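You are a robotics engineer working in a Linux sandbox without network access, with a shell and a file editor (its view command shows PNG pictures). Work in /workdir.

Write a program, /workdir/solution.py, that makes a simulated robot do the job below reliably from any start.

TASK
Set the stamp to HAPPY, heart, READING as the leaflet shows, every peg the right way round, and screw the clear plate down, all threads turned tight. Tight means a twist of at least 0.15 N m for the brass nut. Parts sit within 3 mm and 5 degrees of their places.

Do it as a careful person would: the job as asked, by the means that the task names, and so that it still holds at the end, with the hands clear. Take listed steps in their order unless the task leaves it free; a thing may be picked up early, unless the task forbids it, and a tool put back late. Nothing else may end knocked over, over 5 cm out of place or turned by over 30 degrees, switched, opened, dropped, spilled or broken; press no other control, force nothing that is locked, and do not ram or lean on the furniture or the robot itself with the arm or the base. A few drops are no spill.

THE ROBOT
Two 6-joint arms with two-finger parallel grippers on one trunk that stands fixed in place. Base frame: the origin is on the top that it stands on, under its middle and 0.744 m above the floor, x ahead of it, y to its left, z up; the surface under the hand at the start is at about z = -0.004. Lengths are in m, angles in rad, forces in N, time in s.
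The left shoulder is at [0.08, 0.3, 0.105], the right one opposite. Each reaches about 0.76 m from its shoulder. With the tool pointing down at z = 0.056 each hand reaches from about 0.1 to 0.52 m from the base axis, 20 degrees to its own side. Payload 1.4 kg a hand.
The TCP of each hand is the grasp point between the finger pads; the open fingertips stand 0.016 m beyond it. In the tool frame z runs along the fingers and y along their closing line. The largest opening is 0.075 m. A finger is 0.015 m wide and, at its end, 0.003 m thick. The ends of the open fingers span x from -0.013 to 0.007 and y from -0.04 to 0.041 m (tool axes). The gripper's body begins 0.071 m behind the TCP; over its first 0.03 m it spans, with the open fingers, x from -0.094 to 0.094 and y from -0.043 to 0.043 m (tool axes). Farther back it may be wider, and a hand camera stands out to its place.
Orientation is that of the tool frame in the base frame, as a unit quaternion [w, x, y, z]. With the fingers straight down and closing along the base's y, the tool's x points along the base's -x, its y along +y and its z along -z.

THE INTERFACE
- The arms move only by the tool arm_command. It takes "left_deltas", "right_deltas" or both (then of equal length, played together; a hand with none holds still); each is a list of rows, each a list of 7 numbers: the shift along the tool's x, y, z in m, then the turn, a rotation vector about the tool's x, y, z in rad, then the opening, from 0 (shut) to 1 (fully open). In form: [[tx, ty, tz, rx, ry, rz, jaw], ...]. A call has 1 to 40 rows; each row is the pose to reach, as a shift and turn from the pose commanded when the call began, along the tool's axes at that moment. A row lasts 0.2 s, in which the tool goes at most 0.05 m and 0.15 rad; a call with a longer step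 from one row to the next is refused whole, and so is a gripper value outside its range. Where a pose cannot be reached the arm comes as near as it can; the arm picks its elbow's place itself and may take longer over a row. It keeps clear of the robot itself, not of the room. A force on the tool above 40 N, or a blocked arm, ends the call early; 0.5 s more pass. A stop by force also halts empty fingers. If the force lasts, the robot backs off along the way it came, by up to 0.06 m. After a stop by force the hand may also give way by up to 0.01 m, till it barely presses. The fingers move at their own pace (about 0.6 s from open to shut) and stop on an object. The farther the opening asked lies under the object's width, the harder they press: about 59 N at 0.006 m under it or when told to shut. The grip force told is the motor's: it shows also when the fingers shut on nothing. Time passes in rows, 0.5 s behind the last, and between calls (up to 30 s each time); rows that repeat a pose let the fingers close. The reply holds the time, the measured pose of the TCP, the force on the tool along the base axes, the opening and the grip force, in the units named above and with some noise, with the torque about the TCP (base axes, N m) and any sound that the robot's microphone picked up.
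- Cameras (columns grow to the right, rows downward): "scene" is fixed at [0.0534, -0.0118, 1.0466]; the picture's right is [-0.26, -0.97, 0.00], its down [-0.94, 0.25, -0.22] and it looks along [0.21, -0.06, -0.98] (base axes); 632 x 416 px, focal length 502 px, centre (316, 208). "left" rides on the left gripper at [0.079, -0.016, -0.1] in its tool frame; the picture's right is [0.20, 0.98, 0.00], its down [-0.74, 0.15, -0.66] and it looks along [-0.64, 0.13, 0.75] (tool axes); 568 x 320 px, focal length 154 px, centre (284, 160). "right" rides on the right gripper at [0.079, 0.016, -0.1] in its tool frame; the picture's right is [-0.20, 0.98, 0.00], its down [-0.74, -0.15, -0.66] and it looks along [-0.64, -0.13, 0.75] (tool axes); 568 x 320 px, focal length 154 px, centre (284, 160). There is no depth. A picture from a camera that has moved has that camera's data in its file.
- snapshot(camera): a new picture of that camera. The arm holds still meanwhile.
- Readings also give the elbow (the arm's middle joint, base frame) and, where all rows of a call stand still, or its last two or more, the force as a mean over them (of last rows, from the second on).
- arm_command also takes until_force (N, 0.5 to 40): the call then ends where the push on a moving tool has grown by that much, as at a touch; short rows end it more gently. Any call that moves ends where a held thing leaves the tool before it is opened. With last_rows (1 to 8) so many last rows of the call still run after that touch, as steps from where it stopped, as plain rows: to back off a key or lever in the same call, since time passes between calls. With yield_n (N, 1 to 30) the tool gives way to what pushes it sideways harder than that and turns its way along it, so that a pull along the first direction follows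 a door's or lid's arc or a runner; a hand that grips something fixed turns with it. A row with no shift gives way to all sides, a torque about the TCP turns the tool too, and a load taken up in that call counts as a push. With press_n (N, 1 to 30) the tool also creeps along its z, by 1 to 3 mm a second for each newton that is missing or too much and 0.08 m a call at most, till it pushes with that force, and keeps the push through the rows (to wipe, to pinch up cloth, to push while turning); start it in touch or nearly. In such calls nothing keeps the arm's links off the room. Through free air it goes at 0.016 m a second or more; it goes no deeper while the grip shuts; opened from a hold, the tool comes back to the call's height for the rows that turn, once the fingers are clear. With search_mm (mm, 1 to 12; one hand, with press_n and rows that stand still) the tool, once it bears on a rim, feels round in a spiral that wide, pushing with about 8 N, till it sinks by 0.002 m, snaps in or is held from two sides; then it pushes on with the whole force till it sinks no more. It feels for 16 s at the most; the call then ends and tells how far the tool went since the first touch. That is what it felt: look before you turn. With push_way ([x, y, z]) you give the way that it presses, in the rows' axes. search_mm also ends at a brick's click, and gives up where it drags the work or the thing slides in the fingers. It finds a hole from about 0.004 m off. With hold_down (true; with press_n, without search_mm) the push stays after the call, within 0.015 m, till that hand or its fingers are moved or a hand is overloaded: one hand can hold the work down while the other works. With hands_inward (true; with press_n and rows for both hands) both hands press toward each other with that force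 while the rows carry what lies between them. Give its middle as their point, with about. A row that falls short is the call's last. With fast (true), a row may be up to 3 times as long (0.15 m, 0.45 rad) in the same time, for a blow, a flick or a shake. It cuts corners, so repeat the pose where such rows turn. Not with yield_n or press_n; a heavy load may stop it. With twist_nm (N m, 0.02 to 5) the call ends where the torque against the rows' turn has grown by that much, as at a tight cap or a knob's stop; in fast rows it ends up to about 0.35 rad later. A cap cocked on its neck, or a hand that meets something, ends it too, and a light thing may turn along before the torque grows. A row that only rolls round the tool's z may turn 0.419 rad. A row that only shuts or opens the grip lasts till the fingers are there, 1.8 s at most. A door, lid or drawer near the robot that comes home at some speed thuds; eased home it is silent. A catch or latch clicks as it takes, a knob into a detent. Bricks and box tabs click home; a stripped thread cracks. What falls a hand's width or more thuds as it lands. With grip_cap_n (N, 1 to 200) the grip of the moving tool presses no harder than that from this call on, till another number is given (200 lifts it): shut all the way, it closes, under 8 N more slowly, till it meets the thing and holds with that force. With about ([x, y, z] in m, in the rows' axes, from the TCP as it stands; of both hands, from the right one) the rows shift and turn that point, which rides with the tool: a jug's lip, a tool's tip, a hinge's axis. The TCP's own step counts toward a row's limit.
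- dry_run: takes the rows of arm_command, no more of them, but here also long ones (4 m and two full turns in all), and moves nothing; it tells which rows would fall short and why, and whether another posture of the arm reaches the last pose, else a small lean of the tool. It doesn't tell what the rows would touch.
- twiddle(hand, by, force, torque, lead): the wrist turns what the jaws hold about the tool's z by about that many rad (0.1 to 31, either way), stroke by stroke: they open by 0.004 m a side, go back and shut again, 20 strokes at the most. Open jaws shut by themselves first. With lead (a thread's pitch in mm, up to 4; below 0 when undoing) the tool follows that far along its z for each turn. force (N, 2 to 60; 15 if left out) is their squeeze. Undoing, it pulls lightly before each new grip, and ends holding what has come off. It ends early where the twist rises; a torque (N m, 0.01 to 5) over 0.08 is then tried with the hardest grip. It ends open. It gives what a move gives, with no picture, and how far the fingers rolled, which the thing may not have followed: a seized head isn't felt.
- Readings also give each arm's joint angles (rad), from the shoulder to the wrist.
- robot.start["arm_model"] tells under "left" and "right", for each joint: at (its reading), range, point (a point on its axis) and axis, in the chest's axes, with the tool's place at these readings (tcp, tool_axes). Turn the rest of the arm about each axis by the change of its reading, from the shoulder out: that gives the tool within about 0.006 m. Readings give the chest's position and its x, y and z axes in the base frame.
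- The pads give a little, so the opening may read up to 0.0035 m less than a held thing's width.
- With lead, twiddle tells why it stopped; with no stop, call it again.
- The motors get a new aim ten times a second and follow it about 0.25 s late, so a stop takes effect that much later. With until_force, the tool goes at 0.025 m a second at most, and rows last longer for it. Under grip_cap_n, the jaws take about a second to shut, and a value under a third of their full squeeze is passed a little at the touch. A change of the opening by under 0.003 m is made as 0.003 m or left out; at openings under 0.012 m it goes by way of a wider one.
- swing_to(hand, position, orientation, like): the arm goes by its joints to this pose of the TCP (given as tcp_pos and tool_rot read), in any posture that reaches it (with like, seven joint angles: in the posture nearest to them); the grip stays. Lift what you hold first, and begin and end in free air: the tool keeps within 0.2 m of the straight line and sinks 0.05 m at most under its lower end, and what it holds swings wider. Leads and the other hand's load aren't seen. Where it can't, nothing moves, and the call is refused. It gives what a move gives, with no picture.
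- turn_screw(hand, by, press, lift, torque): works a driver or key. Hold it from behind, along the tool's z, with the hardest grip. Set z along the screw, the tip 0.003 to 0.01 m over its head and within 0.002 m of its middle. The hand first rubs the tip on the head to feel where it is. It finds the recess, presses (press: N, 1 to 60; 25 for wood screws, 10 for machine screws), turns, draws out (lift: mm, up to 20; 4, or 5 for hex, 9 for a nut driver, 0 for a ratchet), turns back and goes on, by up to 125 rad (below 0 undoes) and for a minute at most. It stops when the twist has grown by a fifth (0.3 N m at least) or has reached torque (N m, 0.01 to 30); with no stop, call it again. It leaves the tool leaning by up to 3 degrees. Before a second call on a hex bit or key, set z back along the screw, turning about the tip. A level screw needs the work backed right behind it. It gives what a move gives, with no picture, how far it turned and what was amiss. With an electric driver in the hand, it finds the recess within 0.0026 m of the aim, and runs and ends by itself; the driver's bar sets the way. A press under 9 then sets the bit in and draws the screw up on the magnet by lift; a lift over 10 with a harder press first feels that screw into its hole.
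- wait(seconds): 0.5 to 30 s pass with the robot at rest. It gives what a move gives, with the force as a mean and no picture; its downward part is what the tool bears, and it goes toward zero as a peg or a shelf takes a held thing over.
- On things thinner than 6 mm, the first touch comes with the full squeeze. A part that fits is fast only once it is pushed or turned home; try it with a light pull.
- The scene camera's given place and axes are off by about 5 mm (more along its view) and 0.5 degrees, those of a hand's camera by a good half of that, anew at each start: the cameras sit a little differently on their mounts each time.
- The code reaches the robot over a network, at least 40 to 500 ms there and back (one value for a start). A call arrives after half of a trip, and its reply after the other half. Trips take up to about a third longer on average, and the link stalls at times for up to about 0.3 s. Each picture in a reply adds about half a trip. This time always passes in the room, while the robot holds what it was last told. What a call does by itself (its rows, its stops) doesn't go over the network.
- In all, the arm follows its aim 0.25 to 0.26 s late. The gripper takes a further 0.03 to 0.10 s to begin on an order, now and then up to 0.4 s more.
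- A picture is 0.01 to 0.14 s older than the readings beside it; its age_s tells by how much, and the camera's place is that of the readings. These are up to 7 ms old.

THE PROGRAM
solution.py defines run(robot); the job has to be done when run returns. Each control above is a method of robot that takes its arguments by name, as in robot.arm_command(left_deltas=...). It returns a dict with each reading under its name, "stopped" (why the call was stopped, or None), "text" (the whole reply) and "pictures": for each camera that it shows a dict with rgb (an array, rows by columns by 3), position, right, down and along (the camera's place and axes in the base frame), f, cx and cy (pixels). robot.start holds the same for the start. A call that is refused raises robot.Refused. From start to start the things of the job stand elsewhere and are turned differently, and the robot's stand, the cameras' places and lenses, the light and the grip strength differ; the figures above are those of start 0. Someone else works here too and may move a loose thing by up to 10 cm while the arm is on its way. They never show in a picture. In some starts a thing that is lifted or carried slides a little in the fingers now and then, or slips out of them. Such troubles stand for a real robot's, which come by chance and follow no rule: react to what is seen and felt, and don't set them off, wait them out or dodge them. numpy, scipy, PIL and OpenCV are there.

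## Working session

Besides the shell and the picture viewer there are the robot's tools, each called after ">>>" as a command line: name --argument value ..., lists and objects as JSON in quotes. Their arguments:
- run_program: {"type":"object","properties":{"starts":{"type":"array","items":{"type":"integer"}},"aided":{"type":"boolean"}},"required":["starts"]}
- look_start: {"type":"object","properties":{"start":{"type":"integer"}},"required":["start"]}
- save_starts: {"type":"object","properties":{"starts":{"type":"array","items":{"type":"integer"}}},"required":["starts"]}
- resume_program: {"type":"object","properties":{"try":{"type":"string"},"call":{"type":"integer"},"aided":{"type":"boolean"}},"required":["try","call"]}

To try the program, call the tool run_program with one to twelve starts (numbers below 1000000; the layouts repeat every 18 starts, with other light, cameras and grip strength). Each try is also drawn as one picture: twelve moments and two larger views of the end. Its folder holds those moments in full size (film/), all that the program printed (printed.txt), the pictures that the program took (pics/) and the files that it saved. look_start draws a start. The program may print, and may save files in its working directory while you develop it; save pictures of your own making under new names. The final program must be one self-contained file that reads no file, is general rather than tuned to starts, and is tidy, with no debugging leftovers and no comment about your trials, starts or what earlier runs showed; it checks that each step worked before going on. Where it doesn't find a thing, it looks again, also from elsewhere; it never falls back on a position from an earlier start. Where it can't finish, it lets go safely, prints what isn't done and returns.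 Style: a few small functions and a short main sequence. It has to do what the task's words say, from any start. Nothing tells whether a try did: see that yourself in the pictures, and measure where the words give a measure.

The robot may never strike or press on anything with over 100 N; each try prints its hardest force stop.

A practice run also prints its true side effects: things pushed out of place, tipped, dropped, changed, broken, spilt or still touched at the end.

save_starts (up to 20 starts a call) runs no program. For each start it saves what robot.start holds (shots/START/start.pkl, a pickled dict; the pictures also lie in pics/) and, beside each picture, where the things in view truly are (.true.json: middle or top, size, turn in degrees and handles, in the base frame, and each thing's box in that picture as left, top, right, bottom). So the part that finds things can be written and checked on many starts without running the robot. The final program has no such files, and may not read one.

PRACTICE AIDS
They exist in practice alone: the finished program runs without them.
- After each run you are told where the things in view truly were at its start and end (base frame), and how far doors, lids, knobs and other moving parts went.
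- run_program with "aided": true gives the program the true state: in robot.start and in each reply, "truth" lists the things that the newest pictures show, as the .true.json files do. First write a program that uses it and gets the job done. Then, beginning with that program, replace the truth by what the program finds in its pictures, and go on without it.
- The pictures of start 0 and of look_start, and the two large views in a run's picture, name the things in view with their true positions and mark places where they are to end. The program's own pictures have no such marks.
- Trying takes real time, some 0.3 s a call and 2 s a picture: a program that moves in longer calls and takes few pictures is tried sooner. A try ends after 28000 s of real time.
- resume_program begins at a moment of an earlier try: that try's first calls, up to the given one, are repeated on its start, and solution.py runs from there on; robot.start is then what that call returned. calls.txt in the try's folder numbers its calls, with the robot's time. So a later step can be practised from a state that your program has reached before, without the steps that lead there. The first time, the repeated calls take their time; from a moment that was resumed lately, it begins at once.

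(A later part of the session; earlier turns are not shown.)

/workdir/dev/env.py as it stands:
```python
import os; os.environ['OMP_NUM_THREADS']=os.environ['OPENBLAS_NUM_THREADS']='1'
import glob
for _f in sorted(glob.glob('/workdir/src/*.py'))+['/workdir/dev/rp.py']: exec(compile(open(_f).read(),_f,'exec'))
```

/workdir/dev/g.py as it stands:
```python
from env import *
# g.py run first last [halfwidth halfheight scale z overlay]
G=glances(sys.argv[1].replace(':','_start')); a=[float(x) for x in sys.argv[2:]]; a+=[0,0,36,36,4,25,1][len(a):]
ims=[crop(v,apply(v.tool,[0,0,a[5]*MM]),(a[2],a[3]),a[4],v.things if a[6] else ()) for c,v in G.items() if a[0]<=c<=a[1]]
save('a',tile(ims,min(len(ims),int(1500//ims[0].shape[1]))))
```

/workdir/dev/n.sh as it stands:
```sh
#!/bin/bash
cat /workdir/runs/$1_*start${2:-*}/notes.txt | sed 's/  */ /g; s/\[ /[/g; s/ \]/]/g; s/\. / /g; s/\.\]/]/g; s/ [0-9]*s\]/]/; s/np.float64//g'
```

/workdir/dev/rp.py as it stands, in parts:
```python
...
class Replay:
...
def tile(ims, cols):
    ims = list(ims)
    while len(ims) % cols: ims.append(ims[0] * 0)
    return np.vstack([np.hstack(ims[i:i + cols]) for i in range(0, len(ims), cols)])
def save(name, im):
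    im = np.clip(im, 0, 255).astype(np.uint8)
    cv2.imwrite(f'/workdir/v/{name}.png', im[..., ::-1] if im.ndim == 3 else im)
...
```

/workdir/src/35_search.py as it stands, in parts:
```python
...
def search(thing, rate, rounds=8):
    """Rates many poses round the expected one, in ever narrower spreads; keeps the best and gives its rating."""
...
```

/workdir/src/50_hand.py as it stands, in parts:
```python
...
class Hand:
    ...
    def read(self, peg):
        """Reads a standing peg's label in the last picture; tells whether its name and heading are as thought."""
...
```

>>> run_program --starts '[54,56,57,58,61,63,67,68,69,71]'

```text
start 54: the program ran to its end; ended at 2981 s after 1312 calls; force stops 0; side effects: none; picture: runs/030_start54/film.png
truly, at the start (base frame, m): stamp holder middle [0.287, -0.06, 0.029], turned 13.0 degrees; letter a peg middle [0.314, 0.251, 0.024], turned -86.0 degrees; letter a peg middle [0.295, 0.087, 0.005], turned -176.0 degrees; letter d peg middle [0.269, 0.248, 0.024], turned -86.0 degrees; letter e peg middle [0.257, 0.045, 0.005], turned -117.0 degrees; letter g peg middle [0.274, 0.165, 0.024], turned -86.0 degrees; letter h peg middle [0.156, 0.23, 0.024], turned -80.0 degrees; letter i peg middle [0.191, 0.277, 0.024], turned 23.0 degrees; letter n peg middle [0.388, -0.192, 0.024], turned -81.0 degrees; letter p peg middle [0.456, -0.317, 0.024], turned -155.0 degrees; letter p peg middle [0.34, -0.166, 0.024], turned -76.0 degrees; letter r peg middle [0.35, -0.24, 0.024], turned -81.0 degrees; letter y peg middle [0.26, -0.265, 0.024], turned 176.0 degrees; heart peg middle [0.312, -0.288, 0.024], turned -81.0 degrees; press plate middle [0.268, 0.332, 0.03], turned 4.0 degrees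; brass nut middle [0.469, -0.199, 0.009], turned 0.0 degrees
truly, at the end (base frame, m): stamp holder middle [0.291, -0.063, 0.029], turned 13.0 degrees; letter a peg middle [0.257, -0.052, 0.02], turned 12.0 degrees; letter a peg middle [0.275, -0.086, 0.02], turned 12.0 degrees; letter d peg middle [0.295, -0.081, 0.02], turned 12.0 degrees; letter e peg middle [0.255, -0.09, 0.02], turned 13.0 degrees; letter g peg middle [0.356, -0.068, 0.019], turned 12.0 degrees; letter h peg middle [0.237, -0.056, 0.02], turned 13.0 degrees; letter i peg middle [0.315, -0.077, 0.02], turned -167.0 degrees; letter n peg middle [0.336, -0.072, 0.019], turned 14.0 degrees; letter p peg middle [0.297, -0.043, 0.02], turned 13.0 degrees; letter p peg middle [0.277, -0.048, 0.02], turned 13.0 degrees; letter r peg middle [0.235, -0.095, 0.02], turned 13.0 degrees; letter y peg middle [0.317, -0.039, 0.02], turned 13.0 degrees; heart peg middle [0.338, -0.034, 0.02], turned 13.0 degrees; press plate middle [0.291, -0.063, 0.057], turned -168.0 degrees; brass nut middle [0.204, -0.083, 0.055], turned 175.0 degrees
Setback: the G does not stand as it should.
The stamp is set and screwed down.

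start 56: the program ran to its end; ended at 2926 s after 1313 calls; force stops 0; side effects: none; picture: runs/030_start56/film.png
truly, at the start (base frame, m): stamp holder middle [0.368, -0.048, 0.022], turned -174.0 degrees; letter a peg middle [0.321, 0.24, 0.017], turned -77.0 degrees; letter a peg middle [0.329, 0.203, 0.017], turned -77.0 degrees; letter d peg middle [0.28, 0.231, 0.017], turned -77.0 degrees; letter e peg middle [0.289, 0.194, 0.017], turned -77.0 degrees; letter g peg middle [0.306, 0.089, 0.012], turned 167.0 degrees; letter h peg middle [0.181, 0.215, 0.017], turned 49.0 degrees; letter i peg middle [0.161, 0.135, 0.012], turned 170.0 degrees; letter n peg middle [0.4, -0.186, 0.012], turned -173.0 degrees; letter p peg middle [0.503, -0.336, 0.017], turned -44.0 degrees; letter p peg middle [0.356, -0.194, 0.012], turned -16.0 degrees; letter r peg middle [0.385, -0.283, 0.017], turned -79.0 degrees; letter y peg middle [0.306, -0.335, 0.017], turned 63.0 degrees; heart peg middle [0.351, -0.328, 0.017], turned -79.0 degrees; press plate middle [0.234, 0.31, 0.023], turned -172.0 degrees; brass nut middle [0.495, -0.395, 0.004], turned -164.0 degrees
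truly, at the end (base frame, m): stamp holder middle [0.359, -0.05, 0.022], turned -174.0 degrees; letter a peg middle [0.376, -0.031, 0.013], turned -172.0 degrees; letter d peg middle [0.357, -0.033, 0.013], turned -174.0 degrees; letter e peg middle [0.395, -0.029, 0.013], turned -173.0 degrees; letter g peg middle [0.301, -0.04, 0.013], turned -173.0 degrees; letter i peg middle [0.339, -0.036, 0.013], turned 6.0 degrees; letter n peg middle [0.32, -0.037, 0.013], turned -174.0 degrees; letter r peg middle [0.414, -0.027, 0.013], turned -174.0 degrees; letter y peg middle [0.333, -0.07, 0.013], turned -174.0 degrees; heart peg middle [0.314, -0.073, 0.013], turned -175.0 degrees; press plate middle [0.36, -0.051, 0.048], turned -174.0 degrees; brass nut middle [0.441, -0.041, 0.046], turned 124.0 degrees; brass nut middle [0.278, -0.06, 0.046], turned 76.0 degrees; letter s peg middle [0.392, -0.32, 0.017], turned -79.0 degrees; letter board middle [0.397, -0.324, 0.0], turned -79.0 degrees; letter u peg middle [0.336, -0.253, 0.017], turned -79.0 degrees
Setback: a nut did not get tight.
The stamp is set and screwed down.

start 57: the program ran to its end; ended at 2582 s after 1077 calls; force stops 0; side effects: none; picture: runs/030_start57/film.png
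truly, at the start (base frame, m): stamp holder middle [0.373, -0.073, 0.023], turned -44.0 degrees; letter a peg middle [0.35, 0.234, 0.019], turned -86.0 degrees; letter a peg middle [0.352, 0.196, 0.019], turned -86.0 degrees; letter d peg middle [0.308, 0.231, 0.019], turned -86.0 degrees; letter e peg middle [0.311, 0.193, 0.019], turned -86.0 degrees; letter g peg middle [0.313, 0.155, 0.019], turned -86.0 degrees; letter h peg middle [0.238, 0.222, 0.019], turned -88.0 degrees; letter i peg middle [0.162, 0.203, 0.001], turned 66.0 degrees; letter n peg middle [0.361, -0.256, 0.019], turned -98.0 degrees; letter p peg middle [0.371, -0.39, 0.019], turned -145.0 degrees; letter p peg middle [0.32, -0.251, 0.019], turned -98.0 degrees; letter r peg middle [0.315, -0.288, 0.019], turned -98.0 degrees; letter y peg middle [0.274, -0.283, 0.019], turned -98.0 degrees; heart peg middle [0.228, -0.285, 0.019], turned -91.0 degrees; press plate middle [0.291, 0.354, 0.017], turned -23.0 degrees; brass nut middle [0.231, -0.395, 0.005], turned 158.0 degrees
truly, at the end (base frame, m): stamp holder middle [0.364, -0.074, 0.023], turned -45.0 degrees; letter a peg middle [0.338, -0.073, 0.015], turned -46.0 degrees; letter a peg middle [0.356, -0.042, 0.015], turned -45.0 degrees; letter d peg middle [0.352, -0.086, 0.015], turned -45.0 degrees; letter e peg middle [0.325, -0.059, 0.015], turned -46.0 degrees; letter g peg middle [0.391, -0.127, 0.015], turned -45.0 degrees; letter h peg middle [0.343, -0.029, 0.015], turned -45.0 degrees; letter i peg middle [0.365, -0.1, 0.015], turned -45.0 degrees; letter n peg middle [0.378, -0.114, 0.015], turned -45.0 degrees; letter p peg middle [0.382, -0.069, 0.015], turned -44.0 degrees; letter p peg middle [0.369, -0.056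, 0.015], turned -45.0 degrees; letter r peg middle [0.312, -0.046, 0.015], turned -45.0 degrees; letter y peg middle [0.396, -0.083, 0.015], turned -45.0 degrees; heart peg middle [0.409, -0.096, 0.015], turned -45.0 degrees; press plate middle [0.364, -0.074, 0.049], turned -45.0 degrees; brass nut middle [0.307, -0.016, 0.047], turned -40.0 degrees
Setback: the holder is no longer where it was.
The stamp is set and screwed down.

start 58: the program ran to its end; ended at 2204 s after 1016 calls; force stops 0; side effects: none; picture: runs/030_start58/film.png
truly, at the start (base frame, m): stamp holder middle [0.348, -0.043, 0.024], turned -160.0 degrees; letter a peg middle [0.379, 0.178, 0.019], turned -97.0 degrees; letter a peg middle [0.374, 0.141, 0.019], turned -97.0 degrees; letter d peg middle [0.338, 0.183, 0.019], turned -97.0 degrees; letter e peg middle [0.333, 0.146, 0.019], turned -97.0 degrees; letter h peg middle [0.302, 0.223, 0.019], turned -137.0 degrees; letter i peg middle [0.264, 0.206, 0.019], turned 138.0 degrees; letter n peg middle [0.35, -0.229, 0.013], turned -148.0 degrees; letter p peg middle [0.327, -0.356, 0.019], turned -93.0 degrees; letter p peg middle [0.29, -0.28, 0.019], turned -93.0 degrees; letter r peg middle [0.288, -0.317, 0.019], turned -93.0 degrees; letter y peg middle [0.194, -0.204, 0.013], turned -93.0 degrees; heart peg middle [0.146, -0.309, 0.013], turned -142.0 degrees; press plate middle [0.389, 0.313, 0.012], turned -14.0 degrees; brass nut middle [0.178, -0.387, 0.006], turned -97.0 degrees; brass nut middle [0.375, -0.392, 0.006], turned -98.0 degrees
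truly, at the end (base frame, m): stamp holder middle [0.349, -0.043, 0.024], turned -160.0 degrees; letter a peg middle [0.361, -0.021, 0.015], turned -161.0 degrees; letter d peg middle [0.344, -0.028, 0.015], turned -160.0 degrees; letter g peg middle [0.291, -0.047, 0.015], turned -160.0 degrees; letter i peg middle [0.326, -0.034, 0.015], turned 20.0 degrees; letter n peg middle [0.309, -0.04, 0.015], turned -160.0 degrees; press plate middle [0.349, -0.044, 0.049], turned -160.0 degrees; brass nut middle [0.274, -0.071, 0.047], turned 2.0 degrees; yellow t-shirt middle [0.337, 0.521, 0.026], its own corners (two of the hem, then the upper outer ends) [[0.331, 0.442, -0.005], [0.332, 0.514, -0.005], [0.441, 0.557, -0.005], [0.254, 0.477, -0.005]], the middle of its top edge [0.37, 0.601, -0.001], 20% lying open; letter s peg middle [0.286, -0.354, 0.019], turned -94.0 degrees; letter board middle [0.29, -0.359, 0.002], turned -94.0 degrees; tea towel middle [0.225, -0.678, 0.011], its own corners [[0.104, -0.705, -0.005], [0.198, -0.668, -0.005], [0.294, -0.75, -0.005], [0.212, -0.573, -0.005]], 24% lying open; letter o peg middle [0.329, -0.319, 0.019], turned -94.0 degrees; letter u peg middle [0.25, -0.277, 0.019], turned -94.0 degrees; letter board middle [0.343, 0.187, 0.002], turned -97.0 degrees; letter k peg middle [0.288, 0.115, 0.019], turned -97.0 degrees
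Setback: the holder is no longer where it was.
The stamp is set and screwed down.

start 61: the program ran to its end; ended at 3662 s after 1674 calls; force stops 0; side effects: none; picture: runs/030_start61/film.png
truly, at the start (base frame, m): stamp holder middle [0.341, -0.043, 0.024], turned 12.0 degrees; letter a peg middle [0.321, 0.231, 0.019], turned -84.0 degrees; letter a peg middle [0.325, 0.193, 0.019], turned -84.0 degrees; letter d peg middle [0.279, 0.226, 0.019], turned -84.0 degrees; letter e peg middle [0.332, 0.075, 0.001], turned -81.0 degrees; letter g peg middle [0.287, 0.149, 0.019], turned -84.0 degrees; letter h peg middle [0.127, 0.186, 0.001], turned 177.0 degrees; letter i peg middle [0.267, 0.102, 0.013], turned -65.0 degrees; letter n peg middle [0.417, -0.152, 0.001], turned -108.0 degrees; letter p peg middle [0.449, -0.278, 0.019], turned 63.0 degrees; letter p peg middle [0.341, -0.236, 0.019], turned -80.0 degrees; letter r peg middle [0.321, -0.176, 0.013], turned -125.0 degrees; letter y peg middle [0.252, -0.165, 0.013], turned 110.0 degrees; heart peg middle [0.27, -0.316, 0.019], turned -26.0 degrees; press plate middle [0.275, 0.305, 0.024], turned 6.0 degrees; brass nut middle [0.25, -0.415, 0.002], turned -164.0 degrees
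truly, at the end (base frame, m): stamp holder middle [0.337, -0.056, 0.024], turned 6.0 degrees; letter a peg middle [0.306, -0.042, 0.015], turned 6.0 degrees; letter a peg middle [0.319, -0.075, 0.015], turned 6.0 degrees; letter d peg middle [0.339, -0.073, 0.015], turned 6.0 degrees; letter e peg middle [0.3, -0.077, 0.015], turned 6.0 degrees; letter g peg middle [0.397, -0.067, 0.015], turned 6.0 degrees; letter h peg middle [0.287, -0.044, 0.015], turned -173.0 degrees; letter i peg middle [0.358, -0.071, 0.015], turned -175.0 degrees; letter n peg middle [0.377, -0.069, 0.015], turned -174.0 degrees; letter p peg middle [0.345, -0.038, 0.015], turned 7.0 degrees; letter p peg middle [0.326, -0.04, 0.015], turned 6.0 degrees; letter r peg middle [0.281, -0.08, 0.015], turned 6.0 degrees; letter y peg middle [0.364, -0.036, 0.015], turned 7.0 degrees; heart peg middle [0.383, -0.033, 0.015], turned 6.0 degrees; press plate middle [0.337, -0.056, 0.05], turned -174.0 degrees; brass nut middle [0.254, -0.065, 0.048], turned -115.0 degrees
Setback: the N is no longer where it was.
Setback: the N is no longer where it was.
Setback: the holder is no longer where it was.
Setback: the G does not stand as it should.
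The stamp is set and screwed down.

start 63: the program ran to its end; ended at 1934 s after 953 calls; force stops 0; side effects: none; picture: runs/030_start63/film.png
truly, at the start (base frame, m): stamp holder middle [0.332, 0.012, 0.025], turned 15.0 degrees; letter a peg middle [0.411, 0.238, 0.02], turned -97.0 degrees; letter a peg middle [0.407, 0.201, 0.02], turned -97.0 degrees; letter d peg middle [0.37, 0.243, 0.02], turned -97.0 degrees; letter e peg middle [0.366, 0.206, 0.02], turned -97.0 degrees; letter g peg middle [0.351, 0.093, 0.003], turned -170.0 degrees; letter h peg middle [0.285, 0.243, 0.02], turned -2.0 degrees; letter i peg middle [0.232, 0.246, 0.014], turned -3.0 degrees; letter n peg middle [0.347, -0.218, 0.02], turned -97.0 degrees; letter p peg middle [0.338, -0.291, 0.02], turned -97.0 degrees; letter p peg middle [0.307, -0.213, 0.02], turned -97.0 degrees; letter r peg middle [0.302, -0.25, 0.02], turned -97.0 degrees; letter y peg middle [0.226, -0.152, 0.014], turned 12.0 degrees; heart peg middle [0.125, -0.231, 0.014], turned 43.0 degrees; press plate middle [0.453, 0.36, 0.019], turned -165.0 degrees; brass nut middle [0.296, -0.323, 0.007], turned -82.0 degrees
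truly, at the end (base frame, m): stamp holder middle [0.332, 0.012, 0.025], turned 15.0 degrees; letter a peg middle [0.411, 0.238, 0.02], turned -97.0 degrees; letter a peg middle [0.407, 0.201, 0.02], turned -97.0 degrees; letter d peg middle [0.37, 0.243, 0.02], turned -97.0 degrees; letter e peg middle [0.366, 0.206, 0.02], turned -97.0 degrees; letter g peg middle [0.286, 0.089, 0.003], turned -163.0 degrees; letter h peg middle [0.285, 0.243, 0.02], turned -2.0 degrees; letter i peg middle [0.232, 0.246, 0.014], turned -3.0 degrees; letter n peg middle [0.347, -0.218, 0.02], turned -97.0 degrees; letter p peg middle [0.338, -0.291, 0.02], turned -97.0 degrees; letter p peg middle [0.307, -0.213, 0.02], turned -97.0 degrees; letter r peg middle [0.302, -0.25, 0.02], turned -97.0 degrees; letter y peg middle [0.226, -0.152, 0.014], turned 12.0 degrees; heart peg middle [0.125, -0.231, 0.014], turned 43.0 degrees; press plate middle [0.453, 0.36, 0.019], turned -165.0 degrees; brass nut middle [0.296, -0.323, 0.007], turned -82.0 degrees
Setback: the G is no longer where it was.
Setback: the G is no longer where it was.
Setback: the G slid too far in the fingers.
Setback: the G is no longer where it was.
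Setback: the G is no longer where it was.
Setback: the G is no longer where it was.
Setback: the G is no longer where it was.
Setback: the G slid too far in the fingers.
Not done: setting the pegs, putting the plate on, screwing the nuts down.

start 67: the program ran to its end; ended at 2335 s after 1113 calls; force stops 0; side effects: none; picture: runs/030_start67/film.png
truly, at the start (base frame, m): stamp holder middle [0.347, -0.036, 0.026], turned -62.0 degrees; letter a peg middle [0.345, 0.253, 0.021], turned -84.0 degrees; letter a peg middle [0.348, 0.214, 0.021], turned -84.0 degrees; letter d peg middle [0.302, 0.248, 0.021], turned -84.0 degrees; letter e peg middle [0.306, 0.21, 0.021], turned -84.0 degrees; letter g peg middle [0.369, 0.105, 0.003], turned 113.0 degrees; letter h peg middle [0.178, 0.228, 0.015], turned -76.0 degrees; letter i peg middle [0.184, 0.145, 0.015], turned 111.0 degrees; letter n peg middle [0.395, -0.151, 0.003], turned -71.0 degrees; letter p peg middle [0.407, -0.321, 0.021], turned 48.0 degrees; letter p peg middle [0.35, -0.215, 0.021], turned -84.0 degrees; letter r peg middle [0.354, -0.253, 0.021], turned -84.0 degrees; letter y peg middle [0.218, -0.168, 0.015], turned -122.0 degrees; heart peg middle [0.316, -0.297, 0.021], turned -84.0 degrees; press plate middle [0.299, 0.327, 0.027], turned 6.0 degrees; brass nut middle [0.371, -0.398, 0.007], turned 2.0 degrees
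truly, at the end (base frame, m): stamp holder middle [0.346, -0.034, 0.026], turned -63.0 degrees; letter a peg middle [0.322, -0.025, 0.017], turned -64.0 degrees; letter d peg middle [0.331, -0.042, 0.017], turned -63.0 degrees; letter e peg middle [0.313, -0.008, 0.017], turned -64.0 degrees; letter g peg middle [0.357, -0.094, 0.017], turned -64.0 degrees; letter h peg middle [0.34, 0.017, 0.017], turned -63.0 degrees; letter i peg middle [0.34, -0.06, 0.017], turned -64.0 degrees; letter n peg middle [0.348, -0.077, 0.017], turned -65.0 degrees; letter r peg middle [0.305, 0.01, 0.017], turned -63.0 degrees; heart peg middle [0.384, -0.07, 0.017], turned -63.0 degrees; press plate middle [0.347, -0.034, 0.052], turned -63.0 degrees; brass nut middle [0.309, 0.041, 0.05], turned -44.0 degrees; brass nut middle [0.384, -0.109, 0.05], turned -18.0 degrees; yellow t-shirt middle [0.225, 0.577, 0.026], its own corners (two of the hem, then the upper outer ends) [[0.237, 0.499, -0.004], [0.222, 0.57, -0.004], [0.318, 0.636, -0.004], [0.154, 0.515, -0.004]], the middle of its top edge [0.239, 0.663, 0.0], 20% lying open; tea towel middle [0.388, -0.616, 0.012], its own corners [[0.276, -0.669, -0.005], [0.359, -0.612, -0.004], [0.472, -0.67, -0.005], [0.351, -0.516, -0.005]], 24% lying open; letter s peg middle [0.358, -0.292, 0.021], turned -84.0 degrees
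The stamp is set and screwed down.

start 68: the program ran to its end; ended at 2483 s after 1098 calls; force stops 0; side effects: none; picture: runs/030_start68/film.png
truly, at the start (base frame, m): stamp holder middle [0.245, 0.055, 0.032], turned 108.0 degrees; letter a peg middle [0.331, 0.329, 0.027], turned -93.0 degrees; letter a peg middle [0.329, 0.286, 0.027], turned -93.0 degrees; letter d peg middle [0.284, 0.332, 0.027], turned -93.0 degrees; letter e peg middle [0.377, 0.217, 0.027], turned -96.0 degrees; letter g peg middle [0.279, 0.246, 0.027], turned -93.0 degrees; letter h peg middle [0.236, 0.334, 0.027], turned -93.0 degrees; letter i peg middle [0.189, 0.333, 0.027], turned -2.0 degrees; letter n peg middle [0.313, -0.128, 0.027], turned -95.0 degrees; letter p peg middle [0.383, -0.269, 0.027], turned 60.0 degrees; letter p peg middle [0.335, -0.065, 0.007], turned -50.0 degrees; letter r peg middle [0.262, -0.167, 0.027], turned -95.0 degrees; letter y peg middle [0.215, -0.163, 0.027], turned -95.0 degrees; heart peg middle [0.211, -0.206, 0.027], turned -95.0 degrees; press plate middle [0.271, 0.426, 0.033], turned -17.0 degrees; brass nut middle [0.281, -0.286, 0.012], turned -5.0 degrees
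truly, at the end (base frame, m): stamp holder middle [0.24, 0.054, 0.032], turned 108.0 degrees; letter a peg middle [0.232, 0.018, 0.022], turned 108.0 degrees; letter g peg middle [0.237, 0.121, 0.022], turned 108.0 degrees; letter h peg middle [0.238, -0.003, 0.022], turned -72.0 degrees; letter n peg middle [0.244, 0.101, 0.022], turned -72.0 degrees; letter p peg middle [0.225, 0.038, 0.022], turned 108.0 degrees; letter p peg middle [0.218, 0.058, 0.022], turned 108.0 degrees; letter y peg middle [0.212, 0.079, 0.022], turned 108.0 degrees; heart peg middle [0.204, 0.099, 0.022], turned 108.0 degrees; press plate middle [0.241, 0.054, 0.062], turned -72.0 degrees; brass nut middle [0.269, -0.034, 0.058], turned -20.0 degrees; brass nut middle [0.211, 0.142, 0.061], turned 90.0 degrees; tea towel middle [0.238, -0.535, 0.015], its own corners [[0.12, -0.571, -0.002], [0.211, -0.527, -0.001], [0.313, -0.601, -0.002], [0.217, -0.431, -0.002]], 24% lying open; yellow t-shirt middle [0.258, 0.669, 0.029], its own corners (two of the hem, then the upper outer ends) [[0.258, 0.59, -0.001], [0.253, 0.662, -0.001], [0.359, 0.713, -0.001], [0.178, 0.618, -0.001]], the middle of its top edge [0.285, 0.751, 0.003], 20% lying open; letter board middle [0.289, 0.337, 0.007], turned -93.0 degrees; letter k peg middle [0.232, 0.248, 0.027], turned -93.0 degrees
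Setback: no grasp on the P would do.
The stamp is set and screwed down.

start 69: the program ran to its end; ended at 3124 s after 1466 calls; force stops 0; side effects: none; picture: runs/030_start69/film.png
truly, at the start (base frame, m): stamp holder middle [0.306, 0.052, 0.027], turned 126.0 degrees; letter a peg middle [0.418, 0.314, 0.022], turned -101.0 degrees; letter a peg middle [0.41, 0.274, 0.022], turned -101.0 degrees; letter d peg middle [0.374, 0.323, 0.022], turned -101.0 degrees; letter e peg middle [0.366, 0.283, 0.022], turned -101.0 degrees; letter g peg middle [0.358, 0.243, 0.022], turned -101.0 degrees; letter h peg middle [0.269, 0.304, 0.022], turned 118.0 degrees; letter i peg middle [0.319, 0.218, 0.022], turned 99.0 degrees; letter n peg middle [0.373, -0.121, 0.022], turned 77.0 degrees; letter p peg middle [0.349, -0.251, 0.022], turned -164.0 degrees; letter p peg middle [0.319, -0.087, 0.022], turned 92.0 degrees; letter r peg middle [0.278, -0.156, 0.022], turned -101.0 degrees; letter y peg middle [0.179, -0.171, 0.022], turned 91.0 degrees; heart peg middle [0.226, -0.187, 0.022], turned -101.0 degrees; press plate middle [0.415, 0.425, 0.028], turned 12.0 degrees; brass nut middle [0.329, -0.336, 0.008], turned 145.0 degrees
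truly, at the end (base frame, m): stamp holder middle [0.303, 0.051, 0.027], turned 126.0 degrees; letter a peg middle [0.306, 0.016, 0.018], turned 127.0 degrees; letter g peg middle [0.282, 0.111, 0.018], turned 126.0 degrees; letter h peg middle [0.319, -0.001, 0.018], turned -53.0 degrees; letter p peg middle [0.282, 0.049, 0.018], turned 126.0 degrees; letter p peg middle [0.294, 0.032, 0.018], turned 126.0 degrees; letter r peg middle [0.354, 0.013, 0.018], turned 126.0 degrees; letter y peg middle [0.27, 0.065, 0.018], turned 127.0 degrees; heart peg middle [0.258, 0.081, 0.018], turned 126.0 degrees; press plate middle [0.303, 0.051, 0.055], turned -54.0 degrees; brass nut middle [0.355, -0.02, 0.053], turned 129.0 degrees; brass nut middle [0.251, 0.122, 0.052], turned 50.0 degrees; tea towel middle [0.204, -0.528, 0.012], its own corners [[0.081, -0.546, -0.005], [0.177, -0.516, -0.005], [0.268, -0.605, -0.005], [0.198, -0.422, -0.005]], 24% lying open; yellow t-shirt middle [0.397, 0.661, 0.026], its own corners (two of the hem, then the upper outer ends) [[0.386, 0.582, -0.004], [0.392, 0.654, -0.004], [0.503, 0.689, -0.005], [0.311, 0.622, -0.005]], the middle of its top edge [0.436, 0.738, -0.001], 20% lying open; letter board middle [0.38, 0.327, 0.004], turned -101.0 degrees; letter k peg middle [0.313, 0.252, 0.022], turned -101.0 degrees
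Setback: the A does not stand as it should.
Setback: the left arm was stopped: stopped in row 10 (left hand): the held thing left the tool; the commanded pose is now the measured one.
Setback: no grasp on the G would do.
Setback: the G is no longer where it was.
Setback: the right arm was stopped: stopped in row 7 (right hand): the held thing left the tool; the commanded pose is now the measured one.
The stamp is set and screwed down.

start 71: the program ran to its end; ended at 3108 s after 1478 calls; force stops 0; side effects: none; picture: runs/030_start71/film.png
truly, at the start (base frame, m): stamp holder middle [0.361, 0.027, 0.027], turned -101.0 degrees; letter a peg middle [0.339, 0.32, 0.022], turned -93.0 degrees; letter a peg middle [0.337, 0.283, 0.022], turned -93.0 degrees; letter d peg middle [0.298, 0.322, 0.022], turned -93.0 degrees; letter e peg middle [0.296, 0.285, 0.022], turned -93.0 degrees; letter g peg middle [0.294, 0.247, 0.022], turned -93.0 degrees; letter h peg middle [0.201, 0.33, 0.022], turned 122.0 degrees; letter i peg middle [0.219, 0.285, 0.022], turned 79.0 degrees; letter n peg middle [0.453, -0.093, 0.022], turned 22.0 degrees; letter p peg middle [0.419, -0.258, 0.022], turned -4.0 degrees; letter p peg middle [0.377, -0.132, 0.022], turned -83.0 degrees; letter r peg middle [0.382, -0.169, 0.022], turned -83.0 degrees; letter y peg middle [0.279, -0.14, 0.022], turned -88.0 degrees; heart peg middle [0.25, -0.222, 0.017], turned 42.0 degrees; press plate middle [0.334, 0.435, 0.025], turned 31.0 degrees; brass nut middle [0.511, -0.169, 0.006], turned -158.0 degrees
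truly, at the end (base frame, m): stamp holder middle [0.361, 0.028, 0.027], turned -101.0 degrees; letter a peg middle [0.383, 0.052, 0.018], turned -100.0 degrees; letter a peg middle [0.348, 0.049, 0.018], turned -101.0 degrees; letter d peg middle [0.344, 0.031, 0.018], turned -101.0 degrees; letter e peg middle [0.351, 0.068, 0.018], turned -101.0 degrees; letter g peg middle [0.334, -0.024, 0.018], turned -101.0 degrees; letter h peg middle [0.386, 0.071, 0.018], turned 79.0 degrees; letter i peg middle [0.341, 0.013, 0.018], turned 79.0 degrees; letter n peg middle [0.337, -0.006, 0.018], turned 79.0 degrees; letter p peg middle [0.379, 0.034, 0.018], turned -101.0 degrees; letter p peg middle [0.376, 0.015, 0.018], turned -101.0 degrees; letter r peg middle [0.355, 0.086, 0.018], turned -101.0 degrees; letter y peg middle [0.372, -0.003, 0.018], turned -101.0 degrees; heart peg middle [0.368, -0.021, 0.018], turned -101.0 degrees; press plate middle [0.36, 0.028, 0.052], turned -101.0 degrees; brass nut middle [0.511, -0.169, 0.006], turned -158.0 degrees
Setback: no hand can bring the nut to its place.
Setback: no hand can bring the nut to its place.
Setback: no hand can bring the nut to its place.
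Setback: no hand can bring the nut to its place.
Setback: no hand can bring the nut to its place.
Setback: no hand can bring the nut to its place.
Setback: no hand can bring the nut to its place.
Setback: no hand can bring the nut to its place.
Not done: screwing the nuts down.
```

```bash
cd /workdir; dev/n.sh 030 63 | grep -v -E "rejected|every row" | head -48 | cut -c1-130; cd dev; python3 g.py '030*63' 0 460 45 45 3 20 1
```

```text
[136] MARK survey0
[136] plan G right cost 0.33 3.0 tilt 75.0 False
[142] see G [0.68, 0.64] [0 -0.1] 0.4
[142] miss [-0 -0.3 -1.4 -6 5.7 -1.6] slop [-0.8 0.6 -0.4 -0.8 2.2 4.6]
[144] see G [0.29, 0.25] [0.1 -0.2] 0.6
[144] SETBACK the G is no longer where it was
[231] MARK survey1
[231] plan G right cost 0.43 3.13 tilt 75.0 False
[237] see G [0.68, 0.64] [-0.2 -0] 0.6
[237] miss [0.4 -0.5 0.2 2.3 1.4 -1.2] slop [-0.2 0 -0.3 0.3 1.2 3.6]
[239] see G [0.32, 0.29] [-0.1 -0.1] 0.5
[239] SETBACK the G is no longer where it was
[326] MARK survey2
[326] plan G right cost 0.51 3.3 tilt 60.0 False
[332] see G [0.67, 0.63] [-0 0.1] 0.5
[332] miss [-0.3 -1.7 -2.9 -3.1 5.6 -3.9] slop [-0.5 -0.1 -1.1 2.1 2.3 -0.4]
[334] see G [0.51, 0.47] [0.1 0.2] 0.1
[334] miss [0.1 0 1.6 2.6 -0.9 2.7] slop [-1.1 0 -0.9 2.6 1.4 -0.5]
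[335] grip 0.0155 0.01626385587513752 36.9
[340] miss [-1.6 -0.5 -2 -2.5 6.2 3] slop [0.4 -0.6 -0.7 -1.9 0.3 -1.8]
[340] held 0.33 [0.1 0.1 -0.1] [-0 3 1] 0.0154
[340] SETBACK the G slid too far in the fingers
[345] miss [-0.7 -0.9 -3.2 -1.4 8 3] slop [0.4 -0.6 -0.7 1.7 2.7 3]
[345] held 0.33 [0.1 0.1 -0.1] [-1 2 1] 0.0154
[433] MARK survey3
[433] plan G left cost 0.42 3.07 tilt 75.0 False
[438] see G [0.72, 0.67] [0 0] 0.1
[438] miss [0.9 0.1 1.9 -5.3 -3.1 1.6] slop [-0.2 -0.2 0.5 -1.6 -0.4 -0.9]
[440] see G [0.51, 0.47] [0.3 0.4] 0.4
[440] miss [-1.6 -0.4 -3.8 9.9 9.5 1.8] slop [-1.4 -0.3 -0.1 -0 0.8 -3.1]
[442] see G [0.57, 0.53] [0.1 0.1] 0.1
[442] miss [-1.4 1 -1.3 2 1.7 -10.2] slop [-0.3 0.8 0.7 -2.8 -1.2 -3]
[444] see G [0.53, 0.51] [-0 -0] 0.3
[444] miss [0.3 -0.7 2.3 -3.8 -1.2 3.4] slop [0.6 0.8 1.1 -4.7 -1.1 1.6]
[446] see G [0.57, 0.53] [0.1 0.2] 0.3
[446] miss [-0.5 1.4 -2.1 4.9 2.9 1.4] slop [0.5 1.2 0 -1.6 -2 0.4]
[447] grip 0.0155 0.016263855848552874 35.0
[452] miss [-1.2 0.4 -4.7 7.8 2.6 2.3] slop [0.5 1 -0.1 2.8 -0.8 3.2]
[452] held 0.93 [-2.2 0.3 -0] [0 0 -0] 0.0155
[454] miss [-0.6 0.1 3.9 -8 0.2 -5.7] slop [0 1.1 0.5 -1.5 -2.7 2]
[454] held 0.93 [-2.2 0.4 -0.1] [1 1 -0] 0.0155
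[456] miss [0.1 2.3 0.9 -5 0.5 -1.8] slop [0.8 2 0.4 -0.8 -3.6 5.5]
[456] held 0.93 [-2.2 0.3 -0] [1 1 -1] 0.0155
[459] see G [0.51, 0.71] [0.3 4.3] 2.8
[459] see G [0.75, 0.71] [0.1 -0] 0.0
[459] miss [1.5 0.6 6.7 -6.6 -6 -5.3] slop [-0.2 0.2 0.4 2 -1.3 0.2]
[459] plan G left cost 1.0 1.69 tilt 45.0 True
[464] see G [0.61, 0.58] [0.1 -0.5] 0.3
```

View /workdir/v/a.png

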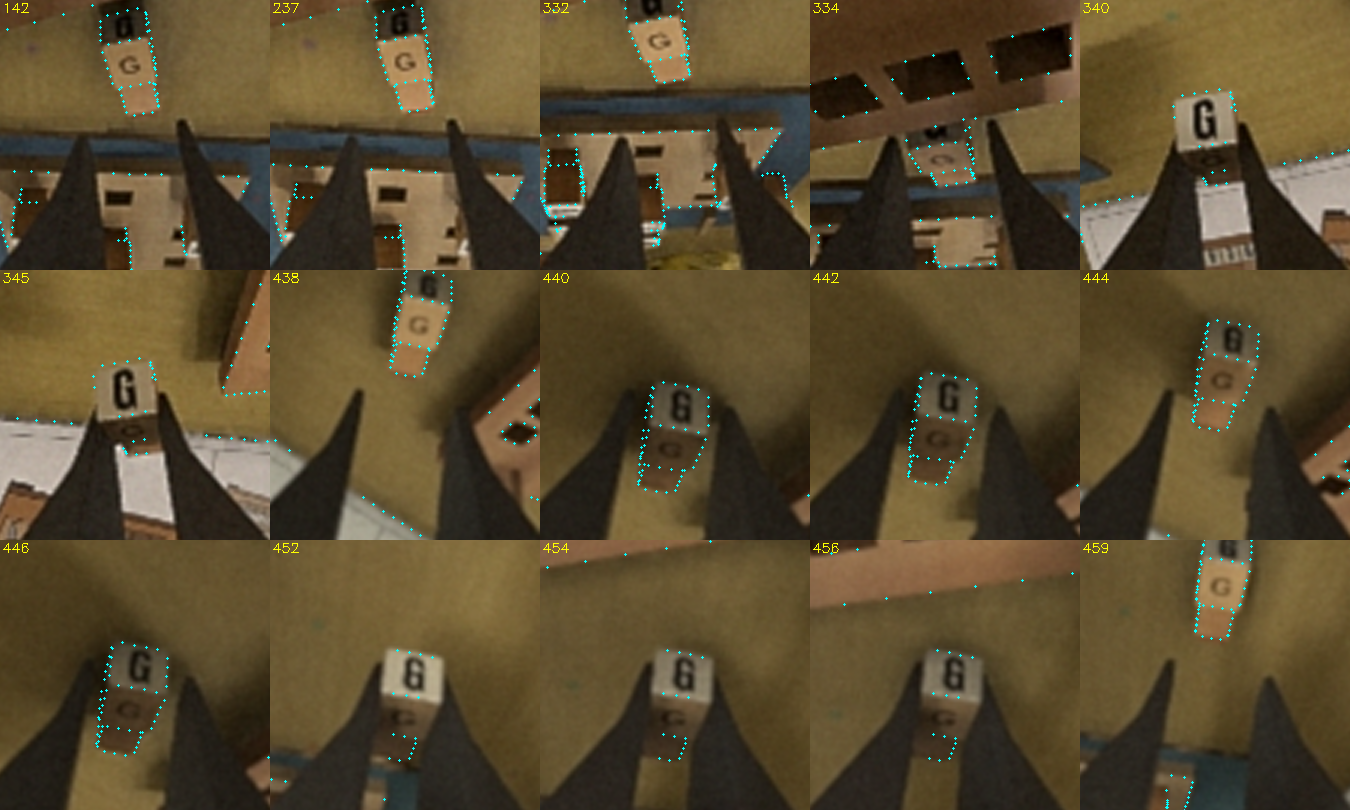

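```bash
cd /workdir/dev && cat > sb.py <<'E'
from env import *
import re
# sb.py run : the last picture before each setback
ims=[]
for d in sorted(glob.glob(f'/workdir/runs/{sys.argv[1]}_*')):
    if not os.path.exists(d+'/notes.txt'): continue
    R=Replay(os.path.basename(d)); L=open(d+'/notes.txt').read().split('\n')
    for k,l in enumerate(L):
        if 'SETBACK' in l and not re.search(sys.argv[2] if len(sys.argv)>2 else 'no hand can|would do',l):
            c=int(l[1:].split()[0]); i=max(i for i in R.files if i<c); im=cv2.imread(R.files[i])[...,::-1]
            h,w=im.shape[:2]; im=cv2.resize(im[h//2-95:h//2+25,w//2-60:w//2+60],(300,300),interpolation=cv2.INTER_CUBIC)
            cv2.putText(im,f"{d.split('start')[1]}:{c} {l.split('SETBACK')[1][4:26]}",(2,14),0,0.5,(255,255,0),1); ims.append(im)
            print(d.split('start')[1],re.sub(r'\s+',' ',' | '.join(x.split('] ',1)[-1][:70] for x in L[k-2:k+1])),c)
save('a',tile(ims,5))
E
python3 sb.py 030
```

```text
54 miss [-0.8 -1.2 0.1 -0.7 -1.1 -8.6] slop [ 0.5 0.9 -1.7 -6.1 1. -6 | read G [-0. -0. -0. -0.] S 0.1 | SETBACK the G does not stand as it should 632
56 grip 0.0223 0.02271148323279275 57.9 | STROKE 7.0 0.06 : 3 -1 H -171.7 | SETBACK a nut did not get tight 1060
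57 grip 0.0159 0.016528831432908266 34.5 | see holder [0.32, 0.29] [0.4 0.3] 0.2 | SETBACK the holder is no longer where it was 498
58  tw 28 0.16 10 [-1.5, -1.3, 13.2] 0.0216 | see holder [0.16, 0.3] [-4.8 0.3] 0.2 | SETBACK the holder is no longer where it was 850
61 miss [-1.5 1.2 -3.3 1.8 4.7 -0.3] slop [-0.9 -0.9 -0.9 -4.9 -0.2 -3 | see N [0.07, 0.1] [-1.7 2.3] 1.4 | SETBACK the N is no longer where it was 281
61 miss [-0. 0.3 -1.9 -0.2 -0.2 0. ] slop [-0.7 -0.9 -0.6 -4.8 -2.9 -3 | see N [0.27, 0.21] [-0.7 -0.3] 0.1 | SETBACK the N is no longer where it was 377
61  held 0.8 [-0.4 -0.2 0. ] [ 0. 2. -1.] 0.0162 | see holder [0.21, 0.25] [-3.2 4.8] 4.2 | SETBACK the holder is no longer where it was 870
61 miss [ 0.3 0.1 0.3 -2.9 3.4 0.2] slop [-0. 1.9 -2.6 1.9 9.4 -1 | read G [-0. -0. -0. -0.] S 0.0 | SETBACK the G does not stand as it should 1016
63 miss [-0. -0.3 -1.4 -6. 5.7 -1.6] slop [-0.8 0.6 -0.4 -0.8 2.2 4 | see G [0.29, 0.25] [ 0.1 -0.2] 0.6 | SETBACK the G is no longer where it was 144
63 miss [ 0.4 -0.5 0.2 2.3 1.4 -1.2] slop [-0.2 0. -0.3 0.3 1.2 3 | see G [0.32, 0.29] [-0.1 -0.1] 0.5 | SETBACK the G is no longer where it was 239
63 miss [-1.6 -0.5 -2. -2.5 6.2 3. ] slop [ 0.4 -0.6 -0.7 -1.9 0.3 -1 | held 0.33 [ 0.1 0.1 -0.1] [-0. 3. 1.] 0.0154 | SETBACK the G slid too far in the fingers 340
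63 miss [-0.5 1. -1. 0.2 0. 0.1] slop [-0.4 1. 0. -3.6 -1.3 2 | see G [0.21, 0.27] [ 0.4 13.9] 2.2 | SETBACK the G is no longer where it was 466
63 miss [-1.5 2.5 -2.9 1.8 1.6 -0.6] slop [-0.8 0.4 -0.5 -3.2 -2.2 -3 | see G [0.21, 0.15] [-0.2 0.1] 0.3 | SETBACK the G is no longer where it was 582
63 miss [ 0.7 2.1 1.6 4.4 0.6 -4.9] slop [ 0.1 2.4 -0.2 1.4 -3 | see G [0.23, 0.24] [4.4 0.7] 3.5 | SETBACK the G is no longer where it was 703
63 miss [ 0.3 0.4 1.8 -6.6 -3.9 4. ] slop [-1.1 -0. -0.5 -2.7 -4. -0 | see G [0.09, 0.29] [-5.8 -3.4] 0.4 | SETBACK the G is no longer where it was 820
63 miss [-0.2 2.2 -0.7 8.1 7.9 1.4] slop [-0.5 -0.6 0.4 2.6 1.8 -4 | held 0.35 [ 0.7 -1.3 -0. ] [ 0. -1. -1.] 0.0154 | SETBACK the G slid too far in the fingers 942
69 miss [ 0.1 -1.1 -1.1 -0.5 6.7 -4.6] slop [ 1.2 -1.3 0.1 1.2 2.7 -4 | read A [-0. 0.1 -0. -0. ] R 0.2 | SETBACK the A does not stand as it should 207
69 grip 0.0172 0.017875751134756097 34.2 | TEXT stopped in row 10 (left hand): the held thing left the tool; the | SETBACK the left arm was stopped: stopped in row 10 (left hand): the h 544
69 TEXT every row is in reach | see G [0.04, 0.05] [0.1 2.8] 2.2 | SETBACK the G is no longer where it was 831
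69 grip 0.0242 0.024330883489667426 35.2 | TEXT stopped in row 7 (right hand): the held thing left the tool; the | SETBACK the right arm was stopped: stopped in row 7 (right hand): the  1017
```

View /workdir/v/a.png

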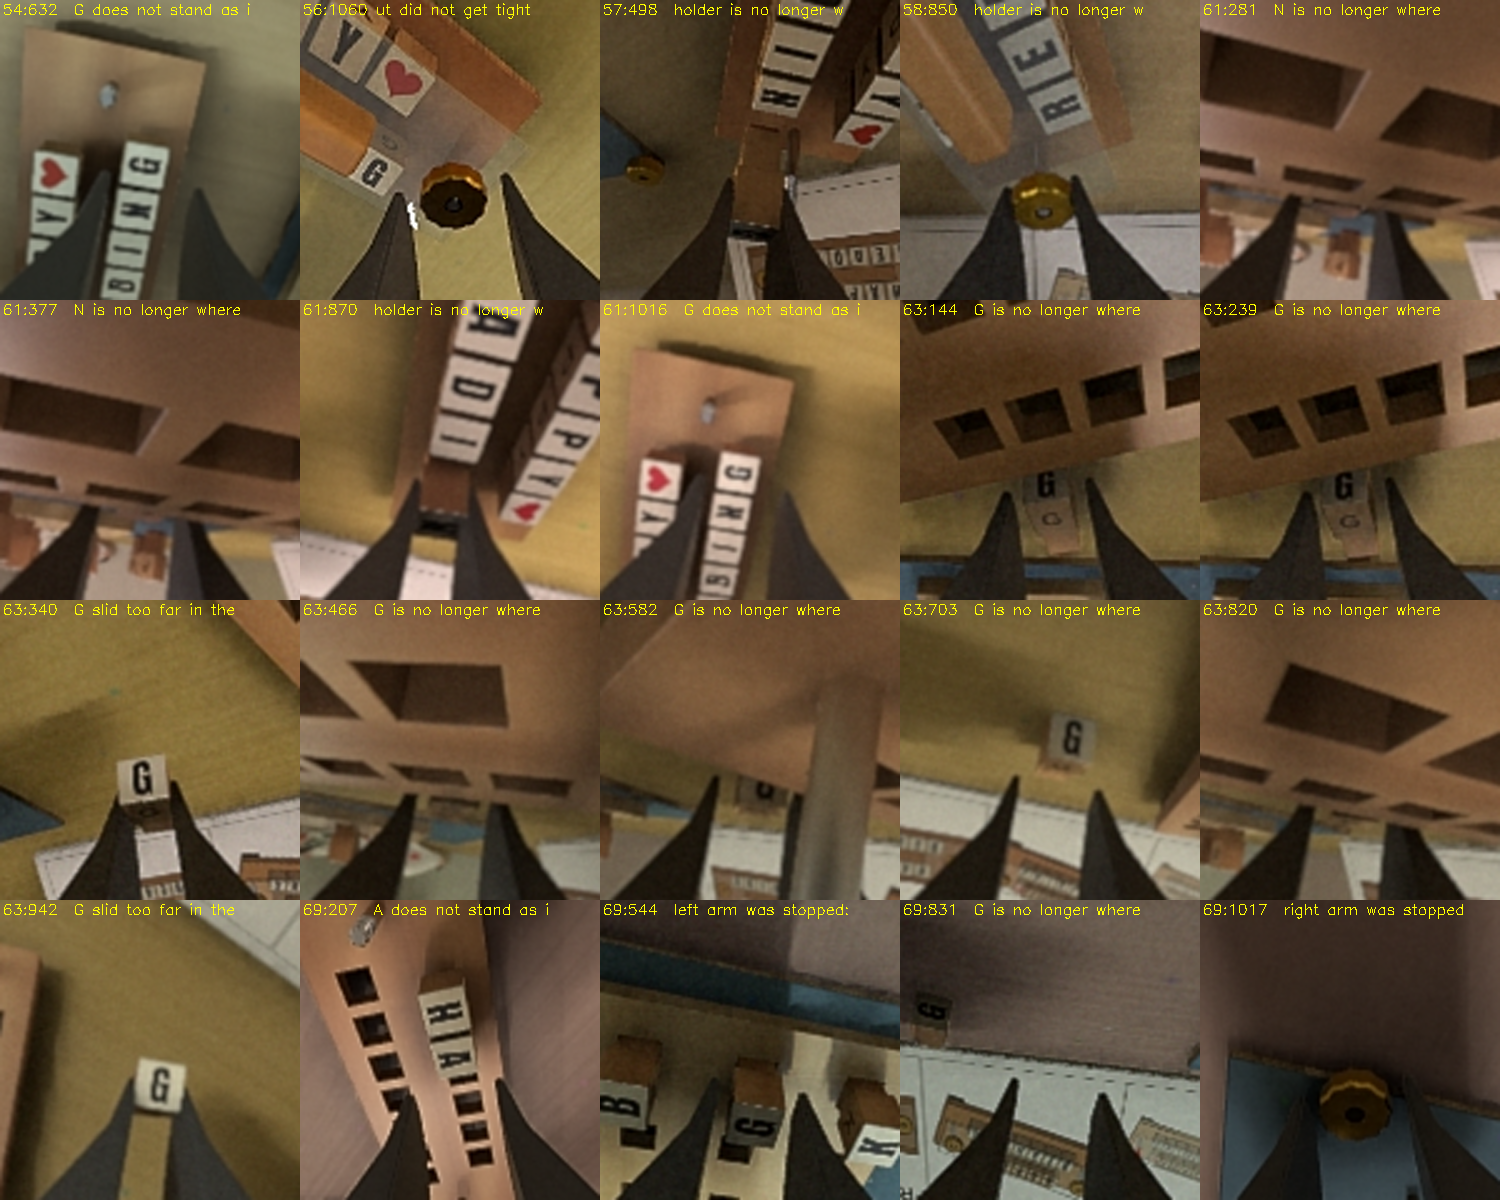

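```bash
cd /workdir && for x in "54 632" "61 1016" "69 207"; do set -- $x; dev/n.sh 030 $1 | grep "^\[$2\] see"; done; dev/n.sh 030 68 | grep -E "plan|SETB|MARK" | head -14;  dev/n.sh 030 69 | awk -F'[][]' '$2>=540 && $2<=960' | grep -E "plan|SETB|MARK"; for s in 68 56; do dev/n.sh 030 $s | grep -E "STROKE [4-9]|PECK nut|PECK plate|SETB" | sed 's/STROKE //' | cut -c1-90; done
```

```text
[632] see G [0.52, 0.6] [-4.4 -1.2] 0.5
[632] see G [0.64, 0.6] [-0 -0] 0.0
[1016] see G [0.48, 0.6] [-4.9 -0.8] 0.0
[1016] see G [0.64, 0.6] [-0 0.1] 0.0
[207] see A [0.45, 0.51] [2.3 -3] 3.2
[207] see A [0.55, 0.48] [0 0.1] 0.1
[138] MARK survey0
[138] plan P right cost 0.16 2.7 tilt -90.0 False
[160] plan P right cost 0.54 1.16 tilt 45.0 True
[161] plan P right cost 0.6 1.28 tilt 45.0 True
[162] plan P left cost 0.16 2.68 tilt -90.0 False
[184] plan P left cost 0.17 2.78 tilt -90.0 False
[204] plan P left cost 0.55 1.23 tilt 45.0 True
[205] plan P left cost 0.59 1.33 tilt 45.0 True
[206] plan P left cost 0.17 2.58 tilt 75.0 False
[207] plan P left cost 0.23 2.7 tilt 75.0 False
[208] plan P left cost 0.16 2.81 tilt -90.0 False
[228] plan P left cost 0.17 2.81 tilt -90.0 False
[248] SETBACK no grasp on the P would do
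[334] MARK survey1
[544] SETBACK the left arm was stopped: stopped in row 10 (left hand): the held thing left the tool; the commanded pose is now the measured one
[632] MARK survey2
[632] plan G left cost 0.41 4.5 tilt -90.0 False
[652] plan G left cost 0.37 3.1 tilt -90.0 False
[672] plan G left cost 0.2 3.23 tilt -90.0 False
[694] plan G left cost 0.65 1.5 tilt 45.0 True
[695] plan G left cost 1.03 1.72 tilt 45.0 True
[696] plan G left cost 0.37 2.93 tilt 90.0 False
[697] plan G left cost 0.29 3.08 tilt -90.0 False
[718] plan G left cost 0.92 1.62 tilt 45.0 True
[719] plan G left cost 0.41 3.01 tilt 90.0 False
[740] SETBACK no grasp on the G would do
[826] MARK survey3
[826] plan G left cost 1.34 2.04 tilt 45.0 True
[831] SETBACK the G is no longer where it was
[917] MARK survey4
[917] plan G left cost 0.47 3.2 tilt 75.0 False
[937] plan G left cost 1.5 2.19 tilt 45.0 True
[960] plan G left cost 0.02 0.32 tilt 0.0 True
[248] SETBACK no grasp on the P would do
[791] PECK plate 0 [0.6 0.4] -6.3 [-0.4 -0.2 0.1] [1.0, 0.0, -1.4]
[814] PECK nut 0 [-0.1 -0] -5.1 [-0.3 0.3 -0.2] [-0.2, 0.9, -1.0]
[917] 4.13 0.05 : -1 1 3 2 H 106.8
[928] 4.49 0.05 : 0 3 0 H 106.9
[952] PECK nut 0 [0.1 -0.2] -4.4 [0 -0 0.3] [-0.4, -4.1, -1.4]
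[1027] 4.56 0.05 : -12 STOP H 107.1
[631] PECK plate 0 [-1.2 0.2] 1.4 [0.7 0.2 0.1] [1.8, 0.7, 1.1]
[635] PECK plate 1 [-1 0.3] 1.2 [0.9 0.1 0.2] [-3.1, -2.2, 0.3]
[639] PECK plate 2 [-1.2 -0.3] 0.1 [0.7 0.3 0.5] [1.4, 0.4, 0.8]
[643] PECK plate 3 [-0.1 1.4] -6.2 [0.3 -0.2 -0.1] [1.3, 1.2, -1.6]
[664] PECK nut 0 [0.6 0.3] -7.0 [-0.1 -0.1 -0.1] [1.7, 0.7, 2.3]
[793] 4.35 0.06 : 0 -1 0 H -176.4
[801] 4.49 0.06 : 1 H -176.4
[825] PECK nut 0 [-0.8 0.6] -4.7 [0.2 0.4 0.3] [-0.5, -0.6, -1.1]
[930] 4.13 0.06 : -1 -1 -1 0 H -174.1
[941] 4.49 0.06 : -2 4 3 H -173.9
[958] 4.76 0.06 : 5 1 -1 0 2 H -173.4
[969] 5.02 0.06 : 0 -2 4 2 H -173.2
[980] 5.29 0.06 : 0 2 -1 -1 H -173.0
[991] 5.56 0.06 : -4 -4 2 0 H -172.8
[1002] 5.83 0.06 : -1 -4 -3 -1 H -172.6
[1013] 6.09 0.06 : -4 4 -4 -2 H -172.4
[1024] 6.36 0.06 : 0 3 -1 0 H -172.1
[1036] 6.63 0.06 : -3 3 5 0 -2 H -172.0
[1047] 6.89 0.06 : 0 -1 0 1 H -171.8
[1056] 7.0 0.06 : 3 -1 H -171.7
[1060] SETBACK a nut did not get tight
[1167] 7.27 0.06 : -1 -1 -1 5 H -173.2
[1175] 7.33 0.06 : -8 STOP H -172.9
[1191] 4.76 0.06 : 2 0 3 6 H -173.1
[1202] 5.02 0.06 : 4 1 5 2 H -173.2
[1213] 5.29 0.06 : 1 4 6 7 H -173.4
[1224] 5.56 0.06 : 1 2 1 -3 H -173.5
[1235] 5.83 0.06 : 4 1 0 2 H -173.7
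[1246] 6.09 0.06 : 0 3 7 2 H -173.8
[1257] 6.36 0.06 : 2 0 -1 2 H -173.9
[1269] 6.63 0.06 : 1 3 11 8 H -174.0
[1282] 6.89 0.06 : 1 3 14 5 6 H -173.5
[1292] 7.1 0.06 : 5 7 -5 STOP H -173.6
[1305] 7.4 0.06 : -12 STOP H -173.7
```

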